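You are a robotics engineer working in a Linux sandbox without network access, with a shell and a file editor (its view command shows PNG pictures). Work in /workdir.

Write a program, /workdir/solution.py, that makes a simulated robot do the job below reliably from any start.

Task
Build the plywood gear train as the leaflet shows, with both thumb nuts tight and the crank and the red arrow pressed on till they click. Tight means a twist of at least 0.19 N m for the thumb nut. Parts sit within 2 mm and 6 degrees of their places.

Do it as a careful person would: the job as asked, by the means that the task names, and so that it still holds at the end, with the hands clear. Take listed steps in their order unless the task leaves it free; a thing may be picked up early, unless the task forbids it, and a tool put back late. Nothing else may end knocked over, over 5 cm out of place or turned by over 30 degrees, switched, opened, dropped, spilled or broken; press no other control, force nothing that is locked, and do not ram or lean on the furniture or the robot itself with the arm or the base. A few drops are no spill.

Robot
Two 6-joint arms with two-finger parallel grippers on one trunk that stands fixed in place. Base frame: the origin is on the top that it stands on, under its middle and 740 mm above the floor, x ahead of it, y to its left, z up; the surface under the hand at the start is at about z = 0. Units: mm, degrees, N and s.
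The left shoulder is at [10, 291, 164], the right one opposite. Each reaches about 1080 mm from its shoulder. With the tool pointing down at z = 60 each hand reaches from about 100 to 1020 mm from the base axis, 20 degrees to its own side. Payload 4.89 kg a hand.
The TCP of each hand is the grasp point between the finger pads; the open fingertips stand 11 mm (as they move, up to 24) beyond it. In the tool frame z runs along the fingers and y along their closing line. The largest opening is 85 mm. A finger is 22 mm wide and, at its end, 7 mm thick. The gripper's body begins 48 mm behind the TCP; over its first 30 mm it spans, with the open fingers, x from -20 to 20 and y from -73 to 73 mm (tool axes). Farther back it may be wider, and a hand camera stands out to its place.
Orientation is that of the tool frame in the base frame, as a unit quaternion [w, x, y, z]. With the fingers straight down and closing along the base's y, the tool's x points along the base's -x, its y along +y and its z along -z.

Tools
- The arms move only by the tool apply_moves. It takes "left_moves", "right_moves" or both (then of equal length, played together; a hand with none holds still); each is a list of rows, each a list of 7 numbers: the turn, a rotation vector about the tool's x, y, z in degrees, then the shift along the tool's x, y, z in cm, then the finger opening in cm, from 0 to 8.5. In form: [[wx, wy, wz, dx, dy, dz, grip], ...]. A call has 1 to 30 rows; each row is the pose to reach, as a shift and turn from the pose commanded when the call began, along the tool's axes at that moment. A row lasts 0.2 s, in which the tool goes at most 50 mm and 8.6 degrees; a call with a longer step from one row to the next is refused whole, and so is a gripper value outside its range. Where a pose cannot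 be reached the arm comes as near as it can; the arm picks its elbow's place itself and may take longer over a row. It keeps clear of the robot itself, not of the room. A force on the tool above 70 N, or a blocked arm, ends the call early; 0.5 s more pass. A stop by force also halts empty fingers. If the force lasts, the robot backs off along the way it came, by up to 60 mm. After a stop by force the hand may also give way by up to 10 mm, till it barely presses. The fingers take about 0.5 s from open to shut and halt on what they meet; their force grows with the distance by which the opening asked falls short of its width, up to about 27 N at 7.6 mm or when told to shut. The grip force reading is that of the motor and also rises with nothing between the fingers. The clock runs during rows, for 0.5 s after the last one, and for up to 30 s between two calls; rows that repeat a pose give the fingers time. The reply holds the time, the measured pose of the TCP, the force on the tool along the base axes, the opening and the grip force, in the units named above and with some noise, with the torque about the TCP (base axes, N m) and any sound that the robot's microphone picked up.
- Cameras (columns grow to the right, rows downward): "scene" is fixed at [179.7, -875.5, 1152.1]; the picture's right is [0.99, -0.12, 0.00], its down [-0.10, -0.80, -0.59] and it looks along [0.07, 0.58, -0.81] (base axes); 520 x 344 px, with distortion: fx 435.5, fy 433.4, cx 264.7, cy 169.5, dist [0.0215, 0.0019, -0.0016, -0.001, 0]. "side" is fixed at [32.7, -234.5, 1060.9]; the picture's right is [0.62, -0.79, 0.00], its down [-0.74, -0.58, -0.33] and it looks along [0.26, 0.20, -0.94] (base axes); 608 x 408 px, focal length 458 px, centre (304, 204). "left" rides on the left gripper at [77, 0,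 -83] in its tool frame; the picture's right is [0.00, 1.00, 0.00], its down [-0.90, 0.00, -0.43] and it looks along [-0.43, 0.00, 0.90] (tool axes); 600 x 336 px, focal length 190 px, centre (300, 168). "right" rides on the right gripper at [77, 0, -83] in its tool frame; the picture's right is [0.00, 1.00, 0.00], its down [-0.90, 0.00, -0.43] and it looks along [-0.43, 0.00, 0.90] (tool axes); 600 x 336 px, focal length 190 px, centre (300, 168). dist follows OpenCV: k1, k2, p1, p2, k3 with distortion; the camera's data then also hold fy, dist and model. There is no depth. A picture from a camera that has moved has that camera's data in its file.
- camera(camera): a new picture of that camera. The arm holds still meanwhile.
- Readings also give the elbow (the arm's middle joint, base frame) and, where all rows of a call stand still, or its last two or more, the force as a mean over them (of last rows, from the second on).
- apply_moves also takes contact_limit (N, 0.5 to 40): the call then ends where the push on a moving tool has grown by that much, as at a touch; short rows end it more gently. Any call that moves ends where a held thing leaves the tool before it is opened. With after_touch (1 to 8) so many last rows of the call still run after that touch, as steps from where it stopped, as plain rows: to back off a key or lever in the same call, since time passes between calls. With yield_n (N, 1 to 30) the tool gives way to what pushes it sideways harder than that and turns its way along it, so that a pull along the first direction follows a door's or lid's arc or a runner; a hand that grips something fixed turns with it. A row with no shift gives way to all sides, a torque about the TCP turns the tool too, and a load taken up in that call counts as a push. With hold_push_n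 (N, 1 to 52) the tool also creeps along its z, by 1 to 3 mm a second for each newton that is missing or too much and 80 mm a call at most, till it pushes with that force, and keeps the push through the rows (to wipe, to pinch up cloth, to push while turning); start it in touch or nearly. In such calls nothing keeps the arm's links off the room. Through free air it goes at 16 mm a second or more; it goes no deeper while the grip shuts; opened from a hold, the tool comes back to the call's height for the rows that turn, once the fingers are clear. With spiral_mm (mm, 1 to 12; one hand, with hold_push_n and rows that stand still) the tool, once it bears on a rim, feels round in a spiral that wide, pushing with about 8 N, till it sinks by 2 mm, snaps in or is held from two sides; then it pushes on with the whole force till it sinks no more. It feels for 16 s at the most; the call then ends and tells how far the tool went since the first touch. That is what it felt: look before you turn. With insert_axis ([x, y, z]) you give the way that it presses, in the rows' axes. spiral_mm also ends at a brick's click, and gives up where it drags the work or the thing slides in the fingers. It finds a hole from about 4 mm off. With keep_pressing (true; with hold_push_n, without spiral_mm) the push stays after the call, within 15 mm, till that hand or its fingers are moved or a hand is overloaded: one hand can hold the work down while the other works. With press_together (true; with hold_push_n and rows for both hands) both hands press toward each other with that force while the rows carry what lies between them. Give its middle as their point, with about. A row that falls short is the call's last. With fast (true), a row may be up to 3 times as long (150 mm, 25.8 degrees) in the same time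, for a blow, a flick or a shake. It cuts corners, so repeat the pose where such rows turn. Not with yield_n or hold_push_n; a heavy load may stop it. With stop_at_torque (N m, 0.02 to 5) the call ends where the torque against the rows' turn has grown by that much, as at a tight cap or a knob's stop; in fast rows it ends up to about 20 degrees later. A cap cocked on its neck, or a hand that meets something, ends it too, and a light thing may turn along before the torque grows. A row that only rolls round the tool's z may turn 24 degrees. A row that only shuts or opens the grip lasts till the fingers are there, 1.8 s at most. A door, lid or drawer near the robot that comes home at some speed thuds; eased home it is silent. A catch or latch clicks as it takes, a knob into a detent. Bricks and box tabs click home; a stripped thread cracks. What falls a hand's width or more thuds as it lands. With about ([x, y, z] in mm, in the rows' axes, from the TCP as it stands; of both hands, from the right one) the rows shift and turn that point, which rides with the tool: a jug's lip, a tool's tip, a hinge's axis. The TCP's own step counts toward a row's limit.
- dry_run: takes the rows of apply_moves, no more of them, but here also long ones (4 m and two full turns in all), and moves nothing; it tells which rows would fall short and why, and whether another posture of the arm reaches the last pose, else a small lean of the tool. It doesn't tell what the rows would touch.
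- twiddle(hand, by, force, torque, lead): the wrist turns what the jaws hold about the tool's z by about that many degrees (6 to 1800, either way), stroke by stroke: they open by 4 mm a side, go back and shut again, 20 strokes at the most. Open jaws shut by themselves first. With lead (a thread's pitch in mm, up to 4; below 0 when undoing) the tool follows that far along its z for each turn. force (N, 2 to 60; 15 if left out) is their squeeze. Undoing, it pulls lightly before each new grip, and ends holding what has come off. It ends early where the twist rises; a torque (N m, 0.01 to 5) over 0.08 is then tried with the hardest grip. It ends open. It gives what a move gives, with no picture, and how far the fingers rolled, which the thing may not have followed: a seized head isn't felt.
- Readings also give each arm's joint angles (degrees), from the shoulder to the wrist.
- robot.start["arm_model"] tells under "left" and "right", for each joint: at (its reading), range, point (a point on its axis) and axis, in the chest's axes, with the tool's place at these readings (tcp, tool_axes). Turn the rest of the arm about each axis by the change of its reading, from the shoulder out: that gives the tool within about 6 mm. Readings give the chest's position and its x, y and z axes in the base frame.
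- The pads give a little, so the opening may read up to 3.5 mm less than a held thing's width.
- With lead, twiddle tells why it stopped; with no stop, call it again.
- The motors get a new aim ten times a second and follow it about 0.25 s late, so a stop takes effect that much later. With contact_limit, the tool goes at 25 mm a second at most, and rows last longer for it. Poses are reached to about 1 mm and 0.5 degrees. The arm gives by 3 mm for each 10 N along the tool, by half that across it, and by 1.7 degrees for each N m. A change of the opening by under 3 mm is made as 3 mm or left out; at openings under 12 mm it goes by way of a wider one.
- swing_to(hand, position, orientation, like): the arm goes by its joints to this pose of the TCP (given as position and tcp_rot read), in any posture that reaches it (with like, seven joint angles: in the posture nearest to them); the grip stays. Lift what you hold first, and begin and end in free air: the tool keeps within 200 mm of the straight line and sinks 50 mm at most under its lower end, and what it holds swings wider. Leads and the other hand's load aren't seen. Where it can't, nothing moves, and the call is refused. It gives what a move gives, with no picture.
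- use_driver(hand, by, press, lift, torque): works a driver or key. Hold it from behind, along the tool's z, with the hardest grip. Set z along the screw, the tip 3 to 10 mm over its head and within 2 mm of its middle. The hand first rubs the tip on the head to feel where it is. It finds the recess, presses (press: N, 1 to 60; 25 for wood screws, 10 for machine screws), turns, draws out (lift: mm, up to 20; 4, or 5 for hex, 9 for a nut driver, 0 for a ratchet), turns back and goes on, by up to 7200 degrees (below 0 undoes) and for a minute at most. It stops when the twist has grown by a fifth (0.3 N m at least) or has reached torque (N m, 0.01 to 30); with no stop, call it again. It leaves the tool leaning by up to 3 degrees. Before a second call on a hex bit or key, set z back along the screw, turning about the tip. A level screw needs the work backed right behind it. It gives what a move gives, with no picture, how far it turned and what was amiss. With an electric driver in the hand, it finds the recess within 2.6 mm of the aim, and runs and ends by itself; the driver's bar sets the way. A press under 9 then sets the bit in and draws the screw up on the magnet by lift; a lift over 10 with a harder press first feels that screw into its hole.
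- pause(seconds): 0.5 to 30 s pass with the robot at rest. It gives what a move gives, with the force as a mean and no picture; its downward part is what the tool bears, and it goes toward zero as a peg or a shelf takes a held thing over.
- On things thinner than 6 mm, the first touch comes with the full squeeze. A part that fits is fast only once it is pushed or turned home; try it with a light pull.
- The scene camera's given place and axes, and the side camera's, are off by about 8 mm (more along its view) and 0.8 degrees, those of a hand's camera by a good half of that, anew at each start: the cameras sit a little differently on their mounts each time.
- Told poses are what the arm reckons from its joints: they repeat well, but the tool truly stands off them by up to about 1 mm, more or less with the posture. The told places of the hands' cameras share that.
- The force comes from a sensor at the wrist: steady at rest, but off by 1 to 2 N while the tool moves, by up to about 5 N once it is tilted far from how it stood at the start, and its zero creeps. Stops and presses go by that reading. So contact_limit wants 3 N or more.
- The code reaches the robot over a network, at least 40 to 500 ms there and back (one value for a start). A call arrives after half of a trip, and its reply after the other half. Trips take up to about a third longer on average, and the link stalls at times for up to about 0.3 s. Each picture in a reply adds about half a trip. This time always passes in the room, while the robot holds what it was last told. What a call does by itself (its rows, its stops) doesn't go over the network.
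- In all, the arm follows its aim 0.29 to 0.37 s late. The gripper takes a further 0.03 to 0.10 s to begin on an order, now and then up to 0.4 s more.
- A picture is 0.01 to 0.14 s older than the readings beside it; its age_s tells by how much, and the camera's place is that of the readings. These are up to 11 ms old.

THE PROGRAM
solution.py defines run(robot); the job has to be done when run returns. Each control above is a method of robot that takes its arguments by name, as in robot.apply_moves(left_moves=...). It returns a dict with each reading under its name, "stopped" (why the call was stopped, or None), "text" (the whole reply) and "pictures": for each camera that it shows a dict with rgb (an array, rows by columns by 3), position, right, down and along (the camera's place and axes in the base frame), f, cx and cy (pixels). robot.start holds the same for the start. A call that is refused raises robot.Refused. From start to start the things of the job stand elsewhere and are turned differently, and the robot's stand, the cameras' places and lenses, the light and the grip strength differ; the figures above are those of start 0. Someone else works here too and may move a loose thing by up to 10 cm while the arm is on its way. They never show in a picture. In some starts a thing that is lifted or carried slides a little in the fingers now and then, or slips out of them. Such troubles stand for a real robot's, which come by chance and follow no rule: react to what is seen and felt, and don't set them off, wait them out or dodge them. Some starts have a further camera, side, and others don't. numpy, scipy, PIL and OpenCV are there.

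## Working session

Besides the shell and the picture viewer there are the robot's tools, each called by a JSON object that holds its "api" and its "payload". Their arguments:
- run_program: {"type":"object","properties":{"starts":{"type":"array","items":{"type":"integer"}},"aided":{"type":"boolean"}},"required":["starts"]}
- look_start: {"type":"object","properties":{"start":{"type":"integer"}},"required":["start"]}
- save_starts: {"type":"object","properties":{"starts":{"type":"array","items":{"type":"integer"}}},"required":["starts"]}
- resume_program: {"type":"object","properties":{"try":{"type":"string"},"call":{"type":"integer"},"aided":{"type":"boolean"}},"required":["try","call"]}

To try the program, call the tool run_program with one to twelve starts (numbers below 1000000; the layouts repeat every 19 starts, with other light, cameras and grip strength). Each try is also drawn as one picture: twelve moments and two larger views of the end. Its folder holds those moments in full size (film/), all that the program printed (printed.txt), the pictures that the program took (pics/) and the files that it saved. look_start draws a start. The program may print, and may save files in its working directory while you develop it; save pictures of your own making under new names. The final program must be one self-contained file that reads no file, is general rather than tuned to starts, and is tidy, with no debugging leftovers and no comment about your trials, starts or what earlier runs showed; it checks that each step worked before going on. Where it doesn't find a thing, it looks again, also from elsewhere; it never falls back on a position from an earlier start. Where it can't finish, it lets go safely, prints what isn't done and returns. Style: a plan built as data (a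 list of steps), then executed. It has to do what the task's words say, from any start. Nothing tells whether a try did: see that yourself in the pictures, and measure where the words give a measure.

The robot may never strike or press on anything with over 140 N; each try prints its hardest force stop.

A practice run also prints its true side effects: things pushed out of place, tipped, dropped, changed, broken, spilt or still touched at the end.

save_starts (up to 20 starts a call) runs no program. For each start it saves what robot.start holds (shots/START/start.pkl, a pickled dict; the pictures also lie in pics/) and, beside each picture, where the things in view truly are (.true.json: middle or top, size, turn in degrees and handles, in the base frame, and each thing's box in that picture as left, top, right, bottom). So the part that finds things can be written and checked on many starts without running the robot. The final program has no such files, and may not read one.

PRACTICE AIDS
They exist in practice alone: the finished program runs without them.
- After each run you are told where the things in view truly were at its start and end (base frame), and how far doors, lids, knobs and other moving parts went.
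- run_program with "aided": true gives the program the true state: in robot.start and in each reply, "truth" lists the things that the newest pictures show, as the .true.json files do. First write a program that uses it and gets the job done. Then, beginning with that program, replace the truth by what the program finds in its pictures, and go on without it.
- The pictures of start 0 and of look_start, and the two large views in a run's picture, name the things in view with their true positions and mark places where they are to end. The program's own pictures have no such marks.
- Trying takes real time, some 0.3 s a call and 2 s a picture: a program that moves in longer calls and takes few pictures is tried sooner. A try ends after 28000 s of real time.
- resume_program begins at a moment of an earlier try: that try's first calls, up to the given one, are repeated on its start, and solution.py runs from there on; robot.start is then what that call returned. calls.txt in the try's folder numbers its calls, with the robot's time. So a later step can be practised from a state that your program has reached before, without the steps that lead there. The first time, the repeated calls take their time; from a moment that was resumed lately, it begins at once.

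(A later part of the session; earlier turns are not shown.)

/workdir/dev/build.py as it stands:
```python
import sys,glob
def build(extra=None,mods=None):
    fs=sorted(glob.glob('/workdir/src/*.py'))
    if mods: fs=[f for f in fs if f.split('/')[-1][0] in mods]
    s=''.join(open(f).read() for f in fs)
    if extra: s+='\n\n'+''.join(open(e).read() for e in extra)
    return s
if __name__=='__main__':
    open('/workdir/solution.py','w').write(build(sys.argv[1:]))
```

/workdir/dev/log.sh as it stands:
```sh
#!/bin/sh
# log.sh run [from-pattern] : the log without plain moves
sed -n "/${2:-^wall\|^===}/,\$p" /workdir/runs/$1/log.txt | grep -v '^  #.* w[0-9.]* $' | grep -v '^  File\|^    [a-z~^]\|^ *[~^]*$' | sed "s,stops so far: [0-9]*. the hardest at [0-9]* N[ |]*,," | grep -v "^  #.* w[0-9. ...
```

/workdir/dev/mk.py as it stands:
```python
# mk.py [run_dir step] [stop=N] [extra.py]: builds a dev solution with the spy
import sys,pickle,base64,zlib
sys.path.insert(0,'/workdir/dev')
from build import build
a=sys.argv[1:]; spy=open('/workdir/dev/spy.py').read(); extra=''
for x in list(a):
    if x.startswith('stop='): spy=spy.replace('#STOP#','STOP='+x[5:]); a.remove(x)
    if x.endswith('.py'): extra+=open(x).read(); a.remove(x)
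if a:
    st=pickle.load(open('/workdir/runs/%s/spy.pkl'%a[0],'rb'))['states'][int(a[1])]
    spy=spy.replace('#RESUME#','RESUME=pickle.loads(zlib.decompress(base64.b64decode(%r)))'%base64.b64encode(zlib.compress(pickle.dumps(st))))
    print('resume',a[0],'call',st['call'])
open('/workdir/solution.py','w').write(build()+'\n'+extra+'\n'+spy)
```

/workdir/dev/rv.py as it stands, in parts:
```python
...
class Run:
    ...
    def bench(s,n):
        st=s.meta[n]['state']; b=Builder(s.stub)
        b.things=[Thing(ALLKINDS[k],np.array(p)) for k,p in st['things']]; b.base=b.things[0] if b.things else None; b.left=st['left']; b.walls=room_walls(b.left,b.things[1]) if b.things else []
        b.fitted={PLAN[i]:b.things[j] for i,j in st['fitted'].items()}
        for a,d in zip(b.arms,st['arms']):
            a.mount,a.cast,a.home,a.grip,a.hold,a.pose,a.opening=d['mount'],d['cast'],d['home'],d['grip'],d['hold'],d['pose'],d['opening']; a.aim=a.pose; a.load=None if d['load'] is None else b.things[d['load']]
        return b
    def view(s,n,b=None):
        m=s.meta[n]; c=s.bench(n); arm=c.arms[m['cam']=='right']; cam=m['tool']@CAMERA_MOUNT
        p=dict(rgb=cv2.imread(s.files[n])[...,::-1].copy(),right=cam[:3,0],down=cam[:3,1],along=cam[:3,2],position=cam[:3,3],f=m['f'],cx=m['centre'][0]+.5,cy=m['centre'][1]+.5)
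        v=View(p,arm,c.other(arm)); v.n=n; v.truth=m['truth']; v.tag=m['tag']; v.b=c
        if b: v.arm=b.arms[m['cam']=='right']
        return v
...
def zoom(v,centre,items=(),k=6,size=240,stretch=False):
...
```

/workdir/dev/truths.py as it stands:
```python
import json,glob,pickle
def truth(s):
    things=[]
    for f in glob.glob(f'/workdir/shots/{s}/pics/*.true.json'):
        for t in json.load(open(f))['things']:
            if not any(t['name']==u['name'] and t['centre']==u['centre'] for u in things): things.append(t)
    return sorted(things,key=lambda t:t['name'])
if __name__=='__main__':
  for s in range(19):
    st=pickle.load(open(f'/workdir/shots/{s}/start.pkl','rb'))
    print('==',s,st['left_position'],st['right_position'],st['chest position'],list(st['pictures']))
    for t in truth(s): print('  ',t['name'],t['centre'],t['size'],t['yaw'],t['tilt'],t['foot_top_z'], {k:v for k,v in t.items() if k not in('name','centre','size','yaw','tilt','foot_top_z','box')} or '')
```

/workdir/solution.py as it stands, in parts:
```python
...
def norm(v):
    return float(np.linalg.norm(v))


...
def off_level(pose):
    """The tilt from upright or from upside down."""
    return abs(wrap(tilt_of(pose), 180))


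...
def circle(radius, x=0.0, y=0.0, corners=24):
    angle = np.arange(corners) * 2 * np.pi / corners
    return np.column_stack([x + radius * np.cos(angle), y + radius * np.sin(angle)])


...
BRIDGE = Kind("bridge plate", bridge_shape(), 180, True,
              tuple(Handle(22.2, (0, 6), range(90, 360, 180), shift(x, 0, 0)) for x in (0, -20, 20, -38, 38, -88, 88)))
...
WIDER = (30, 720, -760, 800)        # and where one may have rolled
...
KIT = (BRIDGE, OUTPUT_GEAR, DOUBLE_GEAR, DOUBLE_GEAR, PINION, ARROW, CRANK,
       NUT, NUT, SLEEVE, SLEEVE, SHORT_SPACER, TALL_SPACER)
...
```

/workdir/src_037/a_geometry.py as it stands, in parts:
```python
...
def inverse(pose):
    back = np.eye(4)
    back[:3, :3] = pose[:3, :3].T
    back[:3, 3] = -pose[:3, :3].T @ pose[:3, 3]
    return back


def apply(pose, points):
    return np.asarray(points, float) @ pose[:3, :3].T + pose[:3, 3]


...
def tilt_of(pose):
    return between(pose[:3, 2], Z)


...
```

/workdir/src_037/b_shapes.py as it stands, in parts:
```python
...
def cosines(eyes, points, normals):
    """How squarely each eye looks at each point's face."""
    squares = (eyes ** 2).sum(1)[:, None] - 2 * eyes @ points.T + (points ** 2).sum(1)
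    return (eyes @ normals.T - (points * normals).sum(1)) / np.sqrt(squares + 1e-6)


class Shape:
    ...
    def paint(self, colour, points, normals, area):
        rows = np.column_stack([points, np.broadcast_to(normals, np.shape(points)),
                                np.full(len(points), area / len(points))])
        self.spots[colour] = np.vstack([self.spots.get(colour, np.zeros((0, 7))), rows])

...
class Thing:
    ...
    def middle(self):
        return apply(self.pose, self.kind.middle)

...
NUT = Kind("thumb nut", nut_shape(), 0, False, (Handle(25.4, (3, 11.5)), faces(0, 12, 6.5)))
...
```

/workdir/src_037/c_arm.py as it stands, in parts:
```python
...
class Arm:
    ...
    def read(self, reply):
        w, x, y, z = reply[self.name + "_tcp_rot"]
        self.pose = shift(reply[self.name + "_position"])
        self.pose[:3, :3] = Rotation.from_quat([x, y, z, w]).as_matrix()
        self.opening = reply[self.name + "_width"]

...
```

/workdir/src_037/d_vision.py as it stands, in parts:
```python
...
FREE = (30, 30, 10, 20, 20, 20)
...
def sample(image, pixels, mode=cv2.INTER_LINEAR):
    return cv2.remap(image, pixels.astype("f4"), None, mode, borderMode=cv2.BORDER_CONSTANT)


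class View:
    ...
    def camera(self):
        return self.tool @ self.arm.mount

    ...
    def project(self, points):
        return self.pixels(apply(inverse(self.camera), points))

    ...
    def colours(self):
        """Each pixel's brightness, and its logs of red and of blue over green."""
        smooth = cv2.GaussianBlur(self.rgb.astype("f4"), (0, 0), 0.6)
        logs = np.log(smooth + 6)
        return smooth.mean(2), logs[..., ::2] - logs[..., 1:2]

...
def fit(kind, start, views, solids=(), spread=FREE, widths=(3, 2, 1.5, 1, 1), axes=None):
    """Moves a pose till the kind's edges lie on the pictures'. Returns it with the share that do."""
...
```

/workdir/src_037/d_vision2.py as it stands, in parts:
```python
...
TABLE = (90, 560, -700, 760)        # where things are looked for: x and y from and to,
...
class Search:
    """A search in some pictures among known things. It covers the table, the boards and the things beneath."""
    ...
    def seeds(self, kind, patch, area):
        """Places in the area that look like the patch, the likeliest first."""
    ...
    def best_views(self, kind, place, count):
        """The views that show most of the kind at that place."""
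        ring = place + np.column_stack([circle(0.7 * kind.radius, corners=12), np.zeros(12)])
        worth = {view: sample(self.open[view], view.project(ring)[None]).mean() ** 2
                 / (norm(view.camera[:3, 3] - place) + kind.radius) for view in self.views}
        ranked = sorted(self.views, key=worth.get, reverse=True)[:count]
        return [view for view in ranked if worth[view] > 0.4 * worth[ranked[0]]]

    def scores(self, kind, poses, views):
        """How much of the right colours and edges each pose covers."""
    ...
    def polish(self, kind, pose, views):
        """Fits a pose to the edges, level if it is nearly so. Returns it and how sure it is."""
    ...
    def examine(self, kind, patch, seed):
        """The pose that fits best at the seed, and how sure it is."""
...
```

```bash
cd /workdir; sh dev/log.sh 037_start240 '^=== step 10' 260 | grep -v 'felt\|base sup\|sups' | head -70; cat src/b_shapes.py | sed -n 150,389p
```

```text
=== step 10 the thumb nut tight on the second post call 436 clock 994.6
 hanging 0.01 [219.26 -79.94  60.41] yaw 43 tilt 1.4
 stock [('base', [320.0, -30.0, 37.0]), ('leaflet', [602.0, -35.0, 131.0]), ('gear board', [301.0, 246.0, 8.0]), ('bridge board', [312.0, -377.0, 15.0]), ('arrow', [440.0, -203.0, 6.0]), ('crank', [277.0, -365.0, 27.0])]
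 spot 496 0.08 thumb nut c[320.41 -29.66   6.  ] yaw -153.6 tilt 0.0 ~err[-100.6  -48.7  -62. ] yaw 167 tilt 0
TROUBLE #496 no thumb nut is to be seen
the thumb nut tight on the second post: no thumb nut is to be seen
 hanging -0.00 [220.27 -79.65  60.95] yaw -58 tilt 0.9
 stock [('base', [320.0, -30.0, 37.0]), ('leaflet', [602.0, -35.0, 131.0]), ('gear board', [301.0, 246.0, 8.0]), ('bridge board', [312.0, -377.0, 15.0]), ('arrow', [440.0, -203.0, 6.0]), ('crank', [277.0, -365.0, 27.0])]
 spot 557 0.08 thumb nut c[320.16 -30.28   6.  ] yaw -153.8 tilt 0.0 ~err[-100.8  -49.3  -62. ] yaw 167 tilt 0
TROUBLE #557 no thumb nut is to be seen
the thumb nut tight on the second post: no thumb nut is to be seen
 hanging -0.00 [219.5  -79.84  59.92] yaw 154 tilt 0.7
 stock [('base', [320.0, -30.0, 37.0]), ('leaflet', [602.0, -35.0, 131.0]), ('gear board', [301.0, 246.0, 8.0]), ('bridge board', [312.0, -377.0, 15.0]), ('arrow', [440.0, -203.0, 6.0]), ('crank', [277.0, -365.0, 27.0]), ('thumb nut', [358.0, -514.0, 26.0])]
 spot 623 0.33 thumb nut c[ 369.09 -423.52   28.75] yaw -161.4 tilt 62.2 ~err[158.1   2.5  16.7] yaw 62 tilt 62
 spot 626 0.28 thumb nut c[ 231.02 -424.88   29.05] yaw 133.0 tilt 139.1 ~err[20.   1.1 17. ] yaw 62 tilt 62
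 spot 629 0.33 thumb nut c[ 234.48 -380.83   29.27] yaw -49.5 tilt 122.2 ~err[23.5 45.2 17.3] yaw 62 tilt 62
 spot 632 0.29 thumb nut c[ 210.28 -425.79   12.17] yaw -110.5 tilt 42.8 ~err[-0.7  0.2  0.2] yaw 62 tilt 62
 spot 635 0.35 thumb nut c[ 209.97 -425.68   11.47] yaw 24.4 tilt 43.0 ~err[-1.   0.3 -0.5] yaw 62 tilt 62
 spot 645 0.27 thumb nut c[ 211.11 -425.78    9.65] yaw 34.2 tilt 59.6 ~err[ 0.1  0.2 -2.4] yaw 62 tilt 62
 round 4 thumb nut c[ 210.94 -425.69   11.77] yaw 38.4 tilt 62.1 ~err[-0.1  0.3 -0.2] yaw 62 tilt 62
 move right interim lean 35/60 worth 0.04 width 25 open 33 daring 0 goal [ 290.78 -267.1    20.14] tilt 30
  #650 dry_run every row is in reach
 load 656 sup 0.49 d [0.  0.3 0. ] [-0.  -0.4 -1. ] thumb nut c[ 290.11 -270.04  115.33] yaw 124.5 tilt 30.8 ~err[ 0.1 -0.   0.3] yaw 147 tilt 31
  #657 1418s  r30 contact=4 p[ 293.9 -257.6   43.8] F[ 2.5 -1.6  1.2] T[ 0.23  0.12 -0.4 ] w25.2 stopped in row 30 (right hand): TOUCH
 spot 662 0.68 thumb nut c[ 292.03 -266.9    24.87] yaw 77.8 tilt 13.9 ~err[1.  0.1 2.9] yaw 144 tilt 0
 spot 672 0.62 thumb nut c[ 291.62 -266.54   22.01] yaw 81.7 tilt 0.0 ~err[0.6 0.5 0. ] yaw 144 tilt 0
 round 4 thumb nut c[ 291.62 -266.54   22.01] yaw 81.7 tilt 0.0 ~err[0.6 0.5 0. ] yaw 144 tilt 0
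 move right direct lean 0/0 worth 1.95 width 25 open 38 daring 0 goal [219.98 -79.52  62.  ] tilt 0
  #677 dry_run every row is in reach
 load 683 sup 0.4 d [0.2 0.1 0. ] [ 0.  -0.2 -0. ] thumb nut c[219.65 -79.92 114.3 ] yaw 116.2 tilt 0.4 ~err[-0.4  0.1  0.3] yaw -180 tilt 0
 load 686 sup 0.38 d [0.  0.2 0. ] [ 0.  -0.2  0.1] thumb nut c[219.85 -79.3   87.19] yaw 116.1 tilt 0.5 ~err[-0.1  0.7  0.2] yaw -180 tilt 0
  #687 1473s  r5 contact=8.0 p[220.5 -79.4  93.6] F[-0.4 -0.3  0.9] T[ 0.08 -0.08 -0.02] w25.9 stopped in row 5 (right hand): TOUCH
 onpin 690 5.9 thumb nut c[219.72 -79.7   73.88] yaw 116.1 tilt 0.1 ~err[-0.3  0.3 -0.1] yaw -179 tilt 0
 onpin 695 5.7 thumb nut c[219.8  -79.57  73.7 ] yaw 116.2 tilt 0.0 ~err[-0.2  0.4 -0.3] yaw -179 tilt 0
  #697 1552s twiddle r0 hand=right by=1440.0 torque=0.27 lead=1.0 p[220.  -80.1  90.9] F[-0.7 -0.2  0.8] T[ 0.   -0.13 -0.03] w38.8 fingers rolled: 1060.0 | strokes: 7
  #698 1612s twiddle r0 hand=right by=783.76 torque=0.27 lead=1.0 p[220.1 -80.8  87.8] F[-0.3 -0.1  0.7] T[ 0.01 -0.08 -0.04] w38.8 fingers rolled: 784.0 | strokes: 6
  #699 1648s twiddle r0 hand=right by=360.0 torque=0.27 lead=0.05 p[219.7 -81.5  85.3] F[-0.7  0.2  0.9] T[-0.05 -0.14 -0.02] w38.5 fingers rolled: 321.0 | strokes: 5 | stopped: the twist at the wrist rose to the torque asked for
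 onpin 701 -0.1 thumb nut c[219.48 -81.49  67.91] yaw 116.5 tilt 0.1 ~err[-0.5  0.5 -0.1] yaw 169 tilt 0
 done None local [ 0.07  0.08 -0.09] spin -0.2 thumb nut c[219.48 -81.49  67.91] yaw 116.5 tilt 0.1 ~err[-0.5  0.5 -0.1] yaw 169 tilt 0
=== step 11 the arrow pressed on the output gear call 702 clock 1651.5
 shaft 711 output gear c[262.58 -59.68  65.18] yaw -146.7 tilt 0.2 ~err[-0.4  0.3  0.2] yaw -147 tilt 0
 spot 714 0.67 arrow c[ 439.61 -203.63    6.  ] yaw 118.6 tilt 0.0 ~err[-0.4  0.4  0. ] yaw 118 tilt 0
 move right direct lean 0/0 worth 1.47 width 22 open 35 daring 0 goal [262.65 -59.67  79.8 ] tilt 0
  #719 dry_run every row is in reach
 load 725 sup 0.39 d [0.  0.1 0. ] [-0.   0.   0.8] arrow c[256.46 -50.25 113.92] yaw -147.7 tilt 0.2 ~err[-0.5 -0.2 -0.1] yaw -149 tilt 0
 load 728 sup 0.41 d [-0.1  0.   0. ] [-0.  0.  0.] arrow c[257.28 -50.45 103.71] yaw -146.7 tilt 0.2 ~err[-0.7  0.5 -0.3] yaw -148 tilt 0
  #729 1698s  r6 contact=8.0 p[263.5 -59.  114.7] F[-0.8 -0.3  1.5] T[-0.03 -0.1  -0.01] w22.0 stopped in row 6 (right hand): TOUCH
  #730 1706s  r3 hold_pu=8 spiral_=4 insert_=[0. 0. 1.] p[261.  -58.4 106.5] F[ 1.2 -1.2  1.5] T[-0.06 -0.19 -0.01] w22.0 the right tool went since the first touch: [-2.7, 1.0, 0.2] | stopped in row 3 (right hand): it sank and bears again, or is held from two 
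 onpin 737 1.3 arrow c[257.84 -49.93  87.13] yaw -154.9 tilt 0.1 ~err[-0.2  0.1  0.1] yaw -155 tilt 0
  #741 1724s  r15 contact=6.0 p[262.8 -59.4 117. ] F[-0.3  0.   2.3] T[-0.06 -0.06 -0.02] w0.0 stopped in row 15 (right hand): TOUCH
  #742 1727s  r8 hold_pu=14 p[263.2 -59.6 115.4] F[-1.5 -0.7 14. ] T[-0.21  0.01 -0.02] w0.0 heard: snap
 point 752 False 0.42 arrow c[258.17 -49.58  85.8 ] yaw -154.9 tilt 0.0 ~err[ 0.2  0.4 -0.2] yaw -155 tilt 0 base yaw -153.5
 done None local [-0.28  0.    0.  ] spin -1.4 arrow c[258.17 -49.58  85.8 ] yaw -154.9 tilt 0.0 ~err[ 0.2  0.4 -0.2] yaw -155 tilt 0
=== step 12 the crank pressed on the drive pinion call 752 clock 1738.9
 shaft 762 drive pinion c[377.06  -3.25  55.18] yaw 26.1 tilt 0.3 ~err[ 0.1 -0.3 -0.8] yaw -154 tilt 0
 spot 765 0.60 crank c[ 277.08 -364.84   26.76] yaw 18.0 tilt 0.0 ~err[ 0.1  0.2 -0.2] yaw 18 tilt 0
 move right direct lean 10/10 worth 1.24 width 22 open 35 daring 0 goal [377.21  -3.07  79.8 ] tilt 0
  #770 dry_run every row is in reach
 load 776 sup 0.33 d [0.2 0.1 0. ] [ 0.  -0.1 -0. ] crank c[372.07   7.94 118.29] yaw -153.6 tilt 0.2 ~err[ 0.1 -0.1 -0.7] yaw -154 tilt 0
 load 779 sup 0.31 d [-0.1  0.   0. ] [-0.   0.2 -0.1] crank c[372.47   7.38 107.95] yaw -155.4 tilt 0.3 ~err[ 0.5 -0.6 -0. ] yaw -156 tilt 0
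 onpin 784 1.5 crank c[372.2    7.24  92.08] yaw -153.1 tilt 0.1 ~err[ 0.2 -0.8  0.1] yaw -154 tilt 3
  #788 1808s  r15 contact=6.0 p[377.8  -2.7 117. ] F[-0.6 -0.1  1.9] T[-0.04 -0.04 -0.02] w0.0 stopped in row 15 (right hand): TOUCH
  #790 1814s  r8 hold_pu=26 p[378.2  -2.  115.4] F[-3.3 -2.3 26.8] T[-0.25 -0.03 -0.02] w0.0 heard: snap
 point 801 False 0.43 arrow c[258.44 -49.88  85.8 ] yaw -154.9 tilt 0.0 ~err[ 0.4  0.1 -0.2] yaw -155 tilt 0 base yaw -153.4
 point 812 False 0.39 crank c[371.07   7.61  90.55] yaw -153.4 tilt 0.0 ~err[-0.9 -0.4 -0.4] yaw -154 tilt 0 base yaw -153.4
 done None local [-0.  0.  0.] spin -0.0 crank c[371.07   7.61  90.55] yaw -153.4 tilt 0.0 ~err[-0.9 -0.4 -0.4] yaw -154 tilt 0
The gear train is built.
END clock 1864.8 cpu 158 MB 356
        points = []
        for solid in self.solids:
            hx, hy, hz = solid.half
            ring = circle(hx, corners=16) if solid.round else [
                (x, y) for x in np.linspace(-hx, hx, 2 + int(hx / 6)) for y in (-hy, hy)]
            levels = np.linspace(-hz, hz, 2 + int(hz / 8))
            points.append(apply(solid.pose, [(x, y, z) for x, y in ring for z in levels]))
        return np.vstack(points)


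def ring_shape(colour, radius, height):
    shape = Shape()
    shape.drum(colour, radius, height, circle(3.55, corners=10))
    return shape


def nut_shape():
    """A disc that stands on a collar."""
    shape = Shape()
    shape.wall(12.6, 3.2, 11.3)
    shape.paint_wall("brass", 12.6, 2.5, 12)
    collar = np.column_stack([circle(7.2, corners=24), np.zeros(24)])
    for (a, b), z in itertools.product(zip(collar, np.roll(collar, -1, 0)), (0, 2.7)):
        shape.line(a + z * Z, b + z * Z, unit(a + b), unit(a + b))
    for z, edge, face in ((0, 3.2, -Z), (12, 11.3, Z)):
        shape.rim(circle(12.6), edge, face, walled=True)
        shape.rim(circle(3.7, corners=10), z, face)
        shape.paint_ring("brass", 3.7, 12.6, z, face)
    shape.solids += [cylinder(12.6, 2.5, 12), cylinder(7.2, 0, 2.5)]
    return shape


def shaft_gear_shape(colour, outline, shoulder):
    shape = Shape(2.5)
    shape.wheel(colour, outline, 0, covered=7.5)
    shape.rim(circle(3.2, corners=10), 0, -Z)
    shape.shaft(shoulder, 6)
    return shape


def square_shape():
    """The end of a shaft, from its shoulder up."""
    shape = Shape(1.2)
    shape.shaft(0, -8)
    return shape


def double_gear_shape():
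    shape = Shape(3.0)
    shape.wheel("wood", BIG_WHEEL, 0, covered=17)
    shape.wheel("yellow", SMALL_WHEEL, 9)
    shape.spots["yellow"] = shape.spots["yellow"][shape.spots["yellow"][:, 5] > 0]
    shape.rim(circle(3.1, corners=10), 0, -Z)
    shape.rim(circle(3.1, corners=10), 15)
    return shape


def pointer_shape(colour, outline):
    """A hub with a square hole and a flat arm that points along -y."""
    shape = Shape()
    shape.drum(colour, 11, 12, oblong(4, 4))
    shape.edges = shape.edges[(shape.edges[:, 2] > 0) | (shape.edges[:, 1] > outline[0][1] + 0.5)]
    for z, face in ((0, -Z), (6, Z)):
        shape.rim(np.array(outline, float), z, face, walled=True, closed=False)
        shape.paint_patch(colour, (-3, 3, 2), (-27, -12, 5), z, face)
    return shape


def arrow_shape():
    shape = pointer_shape("red", [(-4, -10.2), (-4, -20), (-8, -20), (0, -33.2), (8, -20), (4, -20), (4, -10.2)])
    shape.solids += [box(-4, 4, -29, -10, 0, 6), box(-7, 7, -23, -20, 0, 6), box(-1, 1, -33, -29, 0, 6)]
    return shape


def crank_shape():
    shape = pointer_shape("brown", [(-6, -9.2), (-6, -24.6), (-7, -28), (-5, -33), (0, -35),
                                    (5, -33), (7, -28), (6, -24.6), (6, -9.2)])
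    shape.wall(6, 6, 21, y=-28)
    shape.rim(circle(6, y=-28, corners=14), 21, walled=True)
    shape.paint_ring("brown", 0, 6, 22, y=-28)
    shape.paint_wall("brown", 6, 6, 22, y=-28)
    shape.solids += [box(-6, 6, -34, -10, 0, 6), cylinder(6, 6, 21.5, y=-28)]
    return shape


def bridge_shape():
    shape = Shape(3.5)
    bosses = (POSTS[0], AXLES[0], AXLES[3], POSTS[1])
    side = [POSTS[0] * X + 14 * toward(a) for a in np.linspace(180, 308, 9)]
    for x in bosses[1:3]:
        side += [x * X + 14 * toward(a) for a in np.linspace(232, 308, 6)]
    side += [POSTS[1] * X + 14 * toward(a) for a in np.linspace(232, 360, 9)[:-1]]
    outline = np.vstack([side, -np.array(side)])[:, :2]
    for z, face in ((0, -Z), (6, Z)):
        shape.rim(outline, z, face)
        shape.paint_patch("wood", (-120, 120, 17), (-9, 9, 2), z, face)
        for x in AXLES + POSTS:
            shape.rim(circle(7.3 if x in bosses[1:3] else 3.2, x, corners=10), z, face)
    shape.solids += [box(-126, 126, -11, 11, 0, 6)] + [cylinder(14, 0, 6, x) for x in bosses]
    return shape


def base_shape():
    shape = Shape(4.0)
    shape.rim(oblong(133, 45, 8), PLATE_TOP)
    shape.solids.append(box(-133, 133, -45, 45, 0, PLATE_TOP))
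    shape.paint_patch("brown", (-126, 126, 12), (-24, 38, 4), PLATE_TOP)
    shape.paint_patch("white", (-78, -46, 5), (-36, -34, 2), PLATE_TOP)
    shape.spacing = 2.5
    shape.rim(np.array([(-85.3, -35), (-71.3, -41.5), (-71.3, -37.5), (-43.8, -37.5),
                        (-43.8, -32.5), (-71.3, -32.5), (-71.3, -28.5)]), PLATE_TOP)
    for x in AXLES:
        shape.rim(circle(6.95, x, corners=16), WASHER_TOP)
    shape.spacing = 4.0
    for x, top in zip(AXLES + POSTS, AXLE_TOPS + (POST_TOP, POST_TOP)):
        shape.wall(2.9, WASHER_TOP + 2, top - 2, x)
        shape.solids.append(cylinder(3, PLATE_TOP, top, x))
    return shape


def board_shape(hx, hy, cradle=False):
    shape = Shape(8.0)
    shape.rim(oblong(hx, hy, 6), BOARD_TOP)
    shape.paint_patch("grey", (8 - hx, hx - 8, 8), (8 - hy, hy - 8, 6), BOARD_TOP)
    shape.solids.append(box(-hx, hx, -hy, hy, 0, BOARD_TOP))
    if cradle:
        shape.solids += [box(x - 4, x + 4, 45, 79, BOARD_TOP, CRADLE_TOP + 4) for x in (-39, 39)]
    return shape


def leaflet_shape():
    """The sheet leans back along y from its lower edge, on a stand."""
    shape = Shape(10.0)
    lean = shift(0, 0, 5) @ turn([60.2, 0, 0])
    corners = apply(lean, [(-210, 0, 0), (210, 0, 0), (210, 297, 0), (-210, 297, 0)])
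    for a, b in zip(corners, np.roll(corners, -1, 0)):
        shape.line(a, b, lean[:3, 2], lean[:3, 2])
    spots = [(x, y, 0) for x in np.linspace(-200, 200, 12) for y in (8, 30, 100)]
    shape.paint("paper", apply(lean, spots), Z, 400 * 50)
    around = [(x, -10, 0) for x in np.linspace(-200, 200, 12)]
    around += [(x, y, 0) for x in (-250, -235, -220, 220, 235, 250) for y in (5, 15)]
    shape.paint("mat", np.array(around), Z, 400 * 50)
    shape.solids += [box(-210, 210, 0, 297, -4, 0).moved(lean), box(-150, 150, 70, 193, 0, 130)]
    return shape


@dataclass(eq=False)
class Handle:
    """A place to take a thing by: the fingers close on the z axis of its frame."""
    width: float
    zone: tuple                             # the heights at which the pads may bear
    closings: range = range(0, 360, 15)     # the headings along which they may close
    frame: np.ndarray = field(default_factory=lambda: np.eye(4))


def faces(z0, z1, radius, x=0.0, y=0.0):
    """A handle across two flat faces."""
    return Handle(z1 - z0, (-radius, radius), range(90, 360, 180), shift(x, y, (z0 + z1) / 2) @ turn(90 * X))


def ring_handles(radius, height):
    return Handle(2 * radius, (0, height)), faces(0, height, radius - 1)


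SMALL_RIM = Handle(33.7, (0, 6), range(18, 360, 36))
BIG_RIM = (Handle(58.2, (0, 6), range(0, 360, 20)), *(faces(0, 6, 4, *23 * toward(a)[:2]) for a in range(0, 360, 45)))


class Patch:
    """The spots of one colour on a shape, which a search goes by."""

    def __init__(self, colour, spots):
        self.colour, self.points = colour, spots[:, :3]
        self.height = np.average(spots[:, 2], weights=spots[:, 6] * (0.3 + spots[:, 5]).clip(0))
        self.size = 0.55 * math.sqrt(spots[:, 6] @ (0.15 + 0.85 * spots[:, 5]).clip(0))


@dataclass(eq=False)
class Kind:
    """A kind of thing: its shape, its symmetry and where the fingers take it."""
    name: str
    shape: Shape
    period: float = 360.0       # it looks the same after this turn about z; 0 if it is round
    reversible: bool = False    # it is the same upside down
    handles: tuple = ()         # it is fitted by the first; the others serve to get it out of an awkward place
    yaws: tuple = ()            # of a thing that only ever stands upright, from and to
    colours: int = 1            # how many of its colours a search needs, to find it however it lies

    def __post_init__(self):
        self.hull = self.shape.hull()
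        self.balls = np.pad(self.hull, ((0, 0), (0, 1)))
        self.height = self.hull[:, 2].max()
        self.middle = (self.hull.min(0) + self.hull.max(0)) / 2
        self.radius = np.linalg.norm(self.hull - self.middle, axis=1).max()
        spots = self.shape.spots
        self.patches = [Patch(colour, spots[colour]) for colour in PAINTS if colour in spots][:self.colours]
        flips = [np.eye(4), about(self.height / 2 * Z, 180 * X)][:1 + self.reversible]
        spins = np.arange(0, 360, self.period or 15)
        self.twins = np.array([turn(spin * Z) @ flip for flip in flips for spin in spins])


@dataclass(eq=False)
class Thing:
    """A thing on the table."""
    kind: Kind
    pose: np.ndarray

    @property
    def middle(self):
        return apply(self.pose, self.kind.middle)

    def solids(self):
        return [solid.moved(self.pose) for solid in self.kind.shape.solids]


BASE = Kind("base", base_shape(), yaws=(0, 360))
LEAFLET = Kind("leaflet", leaflet_shape(), yaws=(-115, -65))
GEAR_BOARD = Kind("gear board", board_shape(125, 90), 180, yaws=(0, 180))
BRIDGE_BOARD = Kind("bridge board", board_shape(135, 90, cradle=True), 180, yaws=(0, 180))
SHORT_SPACER = Kind("short spacer", ring_shape("green", 10, 9), 0, True, ring_handles(10, 9))
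TALL_SPACER = Kind("tall spacer", ring_shape("white", 10, 18), 0, True, ring_handles(10, 18))
SLEEVE = Kind("pillar sleeve", ring_shape("black", 9, 36), 0, True, ring_handles(9, 36))
NUT = Kind("thumb nut", nut_shape(), 0, False, (Handle(25.4, (3, 11.5)), faces(0, 12, 6.5)))
PINION = Kind("drive pinion", shaft_gear_shape("yellow", SMALL_WHEEL, 58), 180, False,
              (Handle(14, (8, 56)), SMALL_RIM, Handle(8, (59, 68), range(0, 360, 90))))
OUTPUT_GEAR = Kind("output gear", shaft_gear_shape("blue", BIG_WHEEL, 40), 180, False,
                   (Handle(14, (8, 38)), *BIG_RIM, Handle(8, (41, 50), range(0, 360, 90))))
DOUBLE_GEAR = Kind("double gear", double_gear_shape(), 180, False,
                   (Handle(33.7, (9, 15), SMALL_RIM.closings), *BIG_RIM, faces(0, 15, 11)), colours=2)
BRIDGE = Kind("bridge plate", bridge_shape(), 180, True,
              tuple(Handle(22.2, (0, 6), range(90, 360, 180), shift(x, 0, 0)) for x in (0, -20, 20, -38, 38, -88, 88)))
CRANK = Kind("crank", crank_shape(), 360, False,
             (*ring_handles(11, 12), Handle(12, (7, 21), frame=shift(0, -28, 0)), faces(0, 22, 5, y=-28)))
ARROW = Kind("arrow", arrow_shape(), 360, False, (*ring_handles(11, 12), faces(0, 6, 6, y=-23)))
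SQUARE = Kind("square", square_shape())
TOOTH = {PINION: 36, OUTPUT_GEAR: 20}       # the turn from tooth to tooth of the gears that end in a square
LOOKALIKES = {NUT: [about(NUT.middle, 180 * X)],    # turns after which a kind looks nearly the same
              DOUBLE_GEAR: [turn(spin * Z) for spin in range(20, 180, 20)]}
GEARS = (PINION, DOUBLE_GEAR, OUTPUT_GEAR)
RATIO = 18 / 10
```

```bash
cd /workdir; export OMP_NUM_THREADS=1 OPENBLAS_NUM_THREADS=1; cat dev/data.py | head -30; cat > /tmp/n1.py <<'EOF'
exec(open('/workdir/dev/rv.py').read())
R=Run('037_start240')
ns=[n for n in R.meta if n<=74]
b=R.bench(78)
views=[R.view(n,b) for n in ns]
print([(v.n,v.arm.name,v.tag[-2]) for v in views])
c=np.array([211,-426,12.])
known=[t for t in b.things]
S=Search(views,known)
for patch in NUT.patches:
    sd=S.seeds(NUT,patch,TABLE); print(sd)
bv=S.best_views(NUT,c,3); print([v.n for v in bv])
for k in range(3):
    p,s=S.examine(NUT,NUT.patches[0],c); print(s,apply(p,NUT.middle),tilt_of(p))
true=[t for t in R.bench(650).things if t.kind is NUT and t.middle[1]<-400][0].pose
p,s=S.polish(NUT,true,bv); print('from true',s,apply(p,NUT.middle),tilt_of(p))
print(S.scores(NUT,true[None],bv), [fit(NUT,true,[v],S.solids,FREE)[1] for v in bv])
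ims=[np.hstack([zoom(v,c,[],8),zoom(v,c,[(NUT,true)],8)]) for v in bv]
cv2.imwrite('/workdir/v/n1.png',np.vstack(ims))
EOF
python /tmp/n1.py
```

```text
import pickle,glob,sys,os,time
sys.path.insert(0,'/workdir/dev')
from build import build
exec(build())
from truths import truth
KINDS={k.name:k for k in(BASE,SHORT_SPACER,TALL_SPACER,SLEEVE,NUT,PINION,OUTPUT_GEAR,DOUBLE_GEAR,BRIDGE,CRANK,ARROW)}
KINDS.update({'gear train base':BASE,'gear parts board':GEAR_BOARD,'bridge parts board':BRIDGE_BOARD,'gear train leaflet':LEAFLET})
RUNS={int(r.split('start')[1]):r for r in sorted(glob.glob('/workdir/runs/00[78]_start*')) if os.path.exists(r+'/shots.pkl') and os.path.getsize(r+'/shots.pkl')>3e6}
def load(s):
    st=pickle.load(open(f'/workdir/shots/{s%19}/start.pkl','rb')); A={n:Arm(n,st) for n in('left','right')}
    V=[]
    for p in pickle.load(open(RUNS[s]+'/shots.pkl','rb')):
        a=A[p['cam']]; o=A['left' if p['cam']=='right' else 'right']; a.pose=p['tool']; o.pose=p['other']; v=View(p,a,o); v.tag=p['tag']; V.append(v)
    T=truth(s%19)
    for t in pickle.load(open(RUNS[s]+'/parts.pkl','rb')).values():
        if not any(t['name']==u['name'] and norm(np.array(t['centre'])-u['centre'])<4 for u in T): T.append(t)
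    return A,V,T
def true_pose(t):
    k=KINDS[t['name']]
    if k is LEAFLET: return flat(*t['centre'][:2],0,t['yaw'])@shift(0,-96.5,0)
    if k in(GEAR_BOARD,BRIDGE_BOARD,BASE): return flat(*t['centre'][:2],0,t['yaw'])
    if t['tilt'] not in(0,180): return None
    p=flat(*t['centre'][:2],t['foot_top_z'][0]+k.height/2,t['yaw'])@turn([t['tilt'],0,0])@shift(-k.middle)
    return p
def overlay(v,items,k=3,pad=14,crop=True):
    im=cv2.resize(v.rgb[...,::-1].copy(),None,fx=k,fy=k,interpolation=cv2.INTER_CUBIC); U=[]
    for kind,pose in items:
        pts,_,off,tr=v.compare(kind,pose,[],1)
        if not len(pts): continue
        uv=v.project(pts); U.append(uv)
[(6, 'left', 'find_base'), (8, 'right', 'find_base'), (12, 'left', 'circle_base'), (15, 'left', 'circle_base'), (18, 'left', 'circle_base'), (22, 'left', 'circle_base'), (26, 'left', 'scan'), (29, 'left', 'scan'), (32, 'left', 'scan'), (35, 'left', 'scan'), (38, 'left', 'scan'), (41, 'left', 'scan'), (45, 'right', 'circle_base'), (48, 'right', 'circle_base'), (51, 'right', 'circle_base'), (55, 'right', 'circle_base'), (59, 'right', 'scan'), (62, 'right', 'scan'), (65, 'right', 'scan'), (68, 'right', 'scan'), (71, 'right', 'scan'), (74, 'right', 'scan')]
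[[ 207.5        -425.           10.68997469]
 [ 390.         -240.           10.68997469]
 [ 230.         -492.5          26.69555285]
 [ 237.5        -380.           26.69555285]
 [ 240.         -330.           26.69555285]
 [ 110.         -262.5          10.68997469]
 [ 390.         -337.5          26.69555285]
 [ 330.         -497.5          26.69555285]
 [ 327.5        -425.           26.69555285]
 [ 315.         -405.           26.69555285]]
[74, 65, 59]
0.24731307944867462 [ 211.04115103 -425.83942181   12.38972853] 62.40415328234655
0.21159763492255487 [ 208.91325125 -426.14996233   13.28706297] 118.8788516583155
0.20554110323011984 [ 208.97960388 -426.21833203   13.39287452] 119.4754804404456Traceback (most recent call last):
  File "/tmp/n1.py", line 15, in <module>
    true=[t for t in R.bench(650).things if t.kind is NUT and t.middle[1]<-400][0].pose
                     ~~~~~~~^^^^^
  File "<string>", line 13, in bench
KeyError: 650
```

```bash
cd /workdir; export OMP_NUM_THREADS=1 OPENBLAS_NUM_THREADS=1; sed -i 's/R.bench(650)/R.bench(649)/' /tmp/n1.py; python /tmp/n1.py 2>&1 | tail -4
```

```text
0.21159763492255487 [ 208.91325125 -426.14996233   13.28706297] 118.8788516583155
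0.20554110323011984 [ 208.97960388 -426.21833203   13.39287452] 119.4754804404456
from true 0.22826112331904566 [ 210.9710669  -425.78903254   11.5998033 ] 62.53552970930448
[0.1692073] [0.23873883598144693, 0.16520040031352243, 0.2356214824770887]
```

View /workdir/v/n1.png

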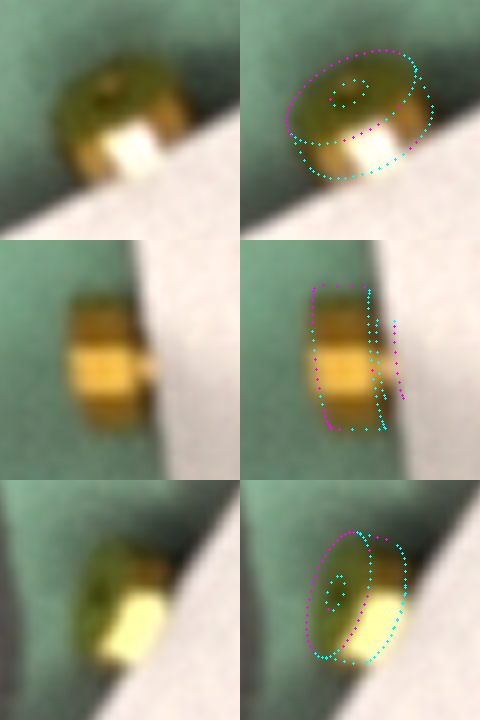

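```bash
cd /workdir; export OMP_NUM_THREADS=1 OPENBLAS_NUM_THREADS=1; sed -n 1,60p src/b_shapes.py; cat > /tmp/n2.py <<'EOF'
exec(open('/workdir/dev/rv.py').read())
R=Run('037_start240')
b=R.bench(649)
true=[t for t in b.things if t.kind is NUT and t.middle[1]<-400][0].pose
c=apply(true,NUT.middle)
rows=[]
for n in (74,65,59,632,635,639,642,645):
    if n not in R.meta: continue
    v=R.view(n,b)
    sp=NUT.shape.spots['brass']
    eye=apply(inverse(true),v.camera[:3,3]); cs=cosines(eye[None],sp[:,:3],sp[:,3:6])[0]
    px=v.project(apply(true,sp[:,:3]))[None]
    ch=sample(v.colours()[1],px)[0]-v.arm.cast; li=sample(v.colours()[0],px)[0]; pa=sample(v.paint('brass'),px)[0]
    for nm,m in (('top',sp[:,5]>.5),('bot',sp[:,5]<-.5),('wall',abs(sp[:,5])<.5)):
        m=m&(cs>.2)
        if m.any(): print(n,nm,np.median(ch[m],0).round(2),np.median(li[m]).round(),pa[m].mean().round(2))
    rows.append(np.vstack([zoom(v,c,[],5,160),zoom(v,c,[(NUT,true)],5,160)]))
for n,c in ((623,[369.09,-423.52,28.75]),(626,[231.02,-424.88,29.05]),(629,[234.48,-380.83,29.27])):
    v=R.view(n,b); rows.append(np.vstack([zoom(v,c,[],5,160),zoom(v,c,[],2,160)]))
cv2.imwrite('/workdir/v/n1.png',np.hstack(rows))
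EOF
python /tmp/n2.py
```

```text
# ----------------------------------------------------------------------------
# The kit. A part's frame lies on its underside, on its axis; the base's x runs
# away from the end that its white arrow points to.
# ----------------------------------------------------------------------------

PLATE_TOP = 20.0
WASHER_TOP = 21.8
BRIDGE_SEAT = 56.0
NUT_SEAT = 62.0
SHOULDER = 79.8
SQUARE_TOP = 90.8
BOARD_TOP = 16.0
CRADLE_TOP = 25.0
AXLES = (-63.9, -21.3, 21.3, 63.9)
AXLE_TOPS = (46.0, 62.0, 62.0, 58.5)
POSTS = (-111.9, 111.9)
POST_TOP = 74.0
PAINTS = {      # log(red / green) and log(blue / green) of a pale and a deep shade, and the spread round them
    "red": ((0.62, -0.1), (1.3, -0.2), 0.22), "blue": ((-0.3, 0.3), (-0.6, 0.6), 0.2),
    "yellow": ((0.08, -0.7), (0.27, -1.3), 0.22), "brass": ((-0.03, -0.47), (0.22, -1.1), 0.23),
    "green": ((-0.38, -0.33), (-0.55, -0.5), 0.12), "brown": ((0.28, -0.25), (0.42, -0.48), 0.11),
    "wood": ((0.01, -0.15), (0.16, -0.32), 0.1), "black": ((-0.04, -0.02), (0.03, 0), 0.15),
    "white": ((0, 0), (0.05, -0.08), 0.1), "grey": ((0, 0), (0.01, -0.01), 0.09),
    "paper": ((0.02, -0.04), (0.2, -0.3), 0.14), "mat": ((-0.18, -0.08), (-0.31, -0.14), 0.09),
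}


def circle(radius, x=0.0, y=0.0, corners=24):
    angle = np.arange(corners) * 2 * np.pi / corners
    return np.column_stack([x + radius * np.cos(angle), y + radius * np.sin(angle)])


def oblong(hx, hy, corner=0.0):
    return np.array([(sx * (hx - corner), sy * (hy - corner)) + corner * toward(start + a)[:2]
                     for sx, sy, start in ((1, 1, 0), (-1, 1, 90), (-1, -1, 180), (1, -1, 270))
                     for a in ((0, 30, 60, 90) if corner else (0,))])


def cog(teeth, flank, phase):
    """A wheel's outline; the flank lists (radius, half width) from a tooth's root to its tip."""
    tooth = [(r, -w) for r, w in flank] + flank[::-1]
    return np.array([r * toward(phase + k * 360 / teeth + math.degrees(math.asin(w / r)))[:2]
                     for k in range(teeth) for r, w in tooth])


SMALL_WHEEL = cog(10, [(11.4, 2.2), (15.0, 2.2), (17.5, 0.65)], 0)
BIG_WHEEL = cog(18, [(23.3, 2.65), (27.0, 2.15), (29.45, 0.68)], 10)


def cosines(eyes, points, normals):
    """How squarely each eye looks at each point's face."""
    squares = (eyes ** 2).sum(1)[:, None] - 2 * eyes @ points.T + (points ** 2).sum(1)
    return (eyes @ normals.T - (points * normals).sum(1)) / np.sqrt(squares + 1e-6)


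class Shape:
    """What a camera can see of a thing: sharp edges, round walls, painted spots, and its bulk."""

74 top [-0.05 -0.72] 67.0 0.76
74 wall [ 0.09 -0.51] 103.0 0.69
65 wall [ 0.14 -0.71] 86.0 0.84
59 top [-0.16 -0.58] 82.0 0.63
59 wall [-0.01 -0.41] 177.0 0.79
632 wall [ 0.15 -0.69] 91.0 0.87
635 wall [ 0.15 -0.69] 88.0 0.86
639 top [-0.08 -0.94] 61.0 0.63
639 wall [ 0.1  -0.65] 111.0 0.76
642 top [-0.09 -0.94] 65.0 0.66
642 wall [ 0.07 -0.56] 95.0 0.78
645 top [-0.09 -0.79] 68.0 0.78
645 wall [ 0.11 -0.46] 98.0 0.75
```

View /workdir/v/n1.png

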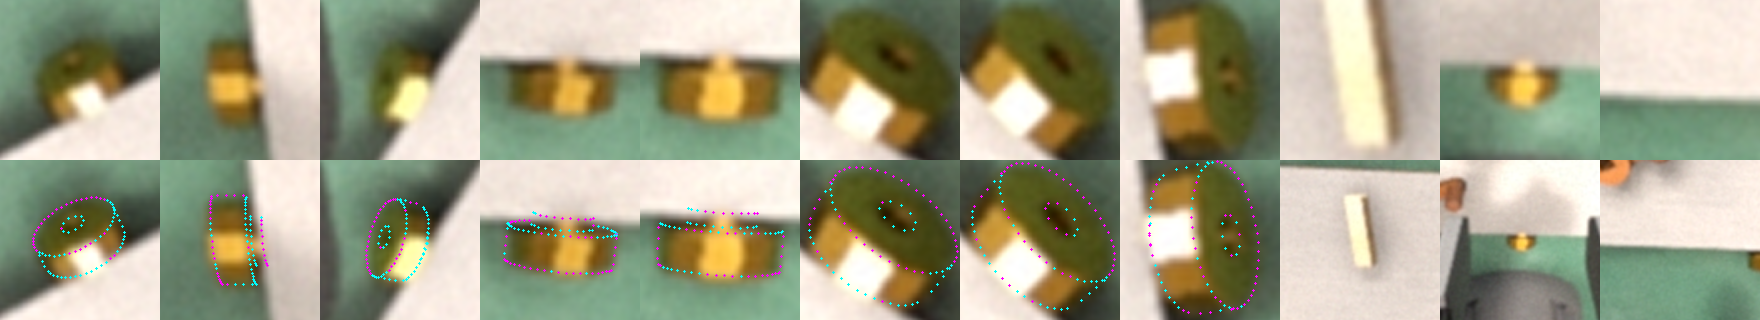

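```bash
cd /workdir; export OMP_NUM_THREADS=1 OPENBLAS_NUM_THREADS=1; cat > dev/cands.py <<'EOF'
# candidates (true and false) of each kind in survey views, with features
exec(open('/workdir/dev/rv.py').read())
def feats(S,kind,pose,views):
    sup=fit(kind,pose,views,S.solids,(.01,)*6,(1,))[1]
    facing,seen,agree,ring,rw=1e-6,1e-6,0,0,1e-6
    for view,(colour,spots) in itertools.product(views,kind.shape.spots.items()):
        eye=apply(inverse(pose),view.camera[:3,3])
        area=np.maximum(cosines(eye[None],spots[:,:3],spots[:,3:6]),0)*spots[:,6]
        px=view.project(apply(pose,spots[:,:3]))[None]
        ins=area*sample(S.open[view],px); facing+=area.sum(); seen+=ins.sum(); agree+=(ins*sample(view.paint(colour),px)).sum()
        c=apply(pose,kind.middle); r=c+np.pad(circle(kind.radius+6),((0,0),(0,1)))@view.camera[:3,:3].T
        px=view.project(r)[None]; w=sample(S.open[view],px)*ins.sum(); ring+=(w*sample(view.paint(colour),px)).sum(); rw+=w.sum()
    return dict(sup=sup,seen=seen/facing,agree=agree/seen,ring=ring/rw,score=S.scores(kind,pose[None],views)[0],tilt=off_level(pose))
out=[]
for d in sorted(glob.glob('/workdir/runs/03[6-9]_start*')):
    name=os.path.basename(d); f='/tmp/cands/%s.pkl'%name
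    if os.path.exists(f) or not os.path.exists(d+'/spy.pkl'): continue
    try:
        R=Run(name); n0=R.d['states'][0]['call']; n1=min(n for n in R.meta if n>n0)
    except Exception as e: print(name,e); continue
    b=R.bench(n1); views=[R.view(n,b) for n in R.meta if n<=n0]
    T=[t for v in views for t in v.truth]
    rows=[]
    for kind in dict.fromkeys(KIT):
        if kind is BRIDGE: continue
        for mode in (0,1):
            # mode 0: all other kinds known; mode 1: all known (only false ones remain)
            known=[t for t in b.things if mode or t.kind is not kind]
            S=Search(views,known)
            for patch in kind.patches:
                for seed in S.seeds(kind,patch,WIDER if mode else TABLE)[:6 if mode else 3]:
                    vs=S.best_views(kind,seed,3)
                    pose,sure=S.examine(kind,patch,seed)
                    if pose is None: continue
                    c=apply(pose,kind.middle); err=min([norm(c-t['centre']) for t in T if t['name']==kind.name]+[999])
                    rows.append(dict(run=name,kind=kind.name,mode=mode,c=c,pose=pose,err=err,sure=sure,**feats(S,kind,pose,vs)))
    pickle.dump(rows,open(f,'wb')); print(name,len(rows),flush=True)
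EOF
mkdir -p /tmp/cands; (nice python dev/cands.py > /tmp/cands.log 2>&1 &); sleep 100; cat /tmp/cands.log; python dev/mk.py; tail -5 solution.py | cut -c1-150; grep -c x_turn solution.py
```

```text
036_start106 0
036_start132 0
036_start201 0
036_start204 0
036_start211 0
036_start230 0
036_start76 0
036_start93 0
037_start240 72
037_start241 60
    finally:
        print('END clock',spy.clock,'cpu %.0f'%(time.process_time()-t0),'MB',__import__('resource').getrusage(0).ru_maxrss//1000); sys.stdout.flush()
        pickle.dump(dict(views=spy.views,states=spy.states),open('spy.pkl','wb'))
        lines=[l.strip() for l in open('log.txt')]
        print([l[4:12] for l in lines if l.startswith('=== step')][-1:],[l[8:70] for l in lines if l.startswith('TROUBLE')][:9],[l[:60] for l in lines
0
```

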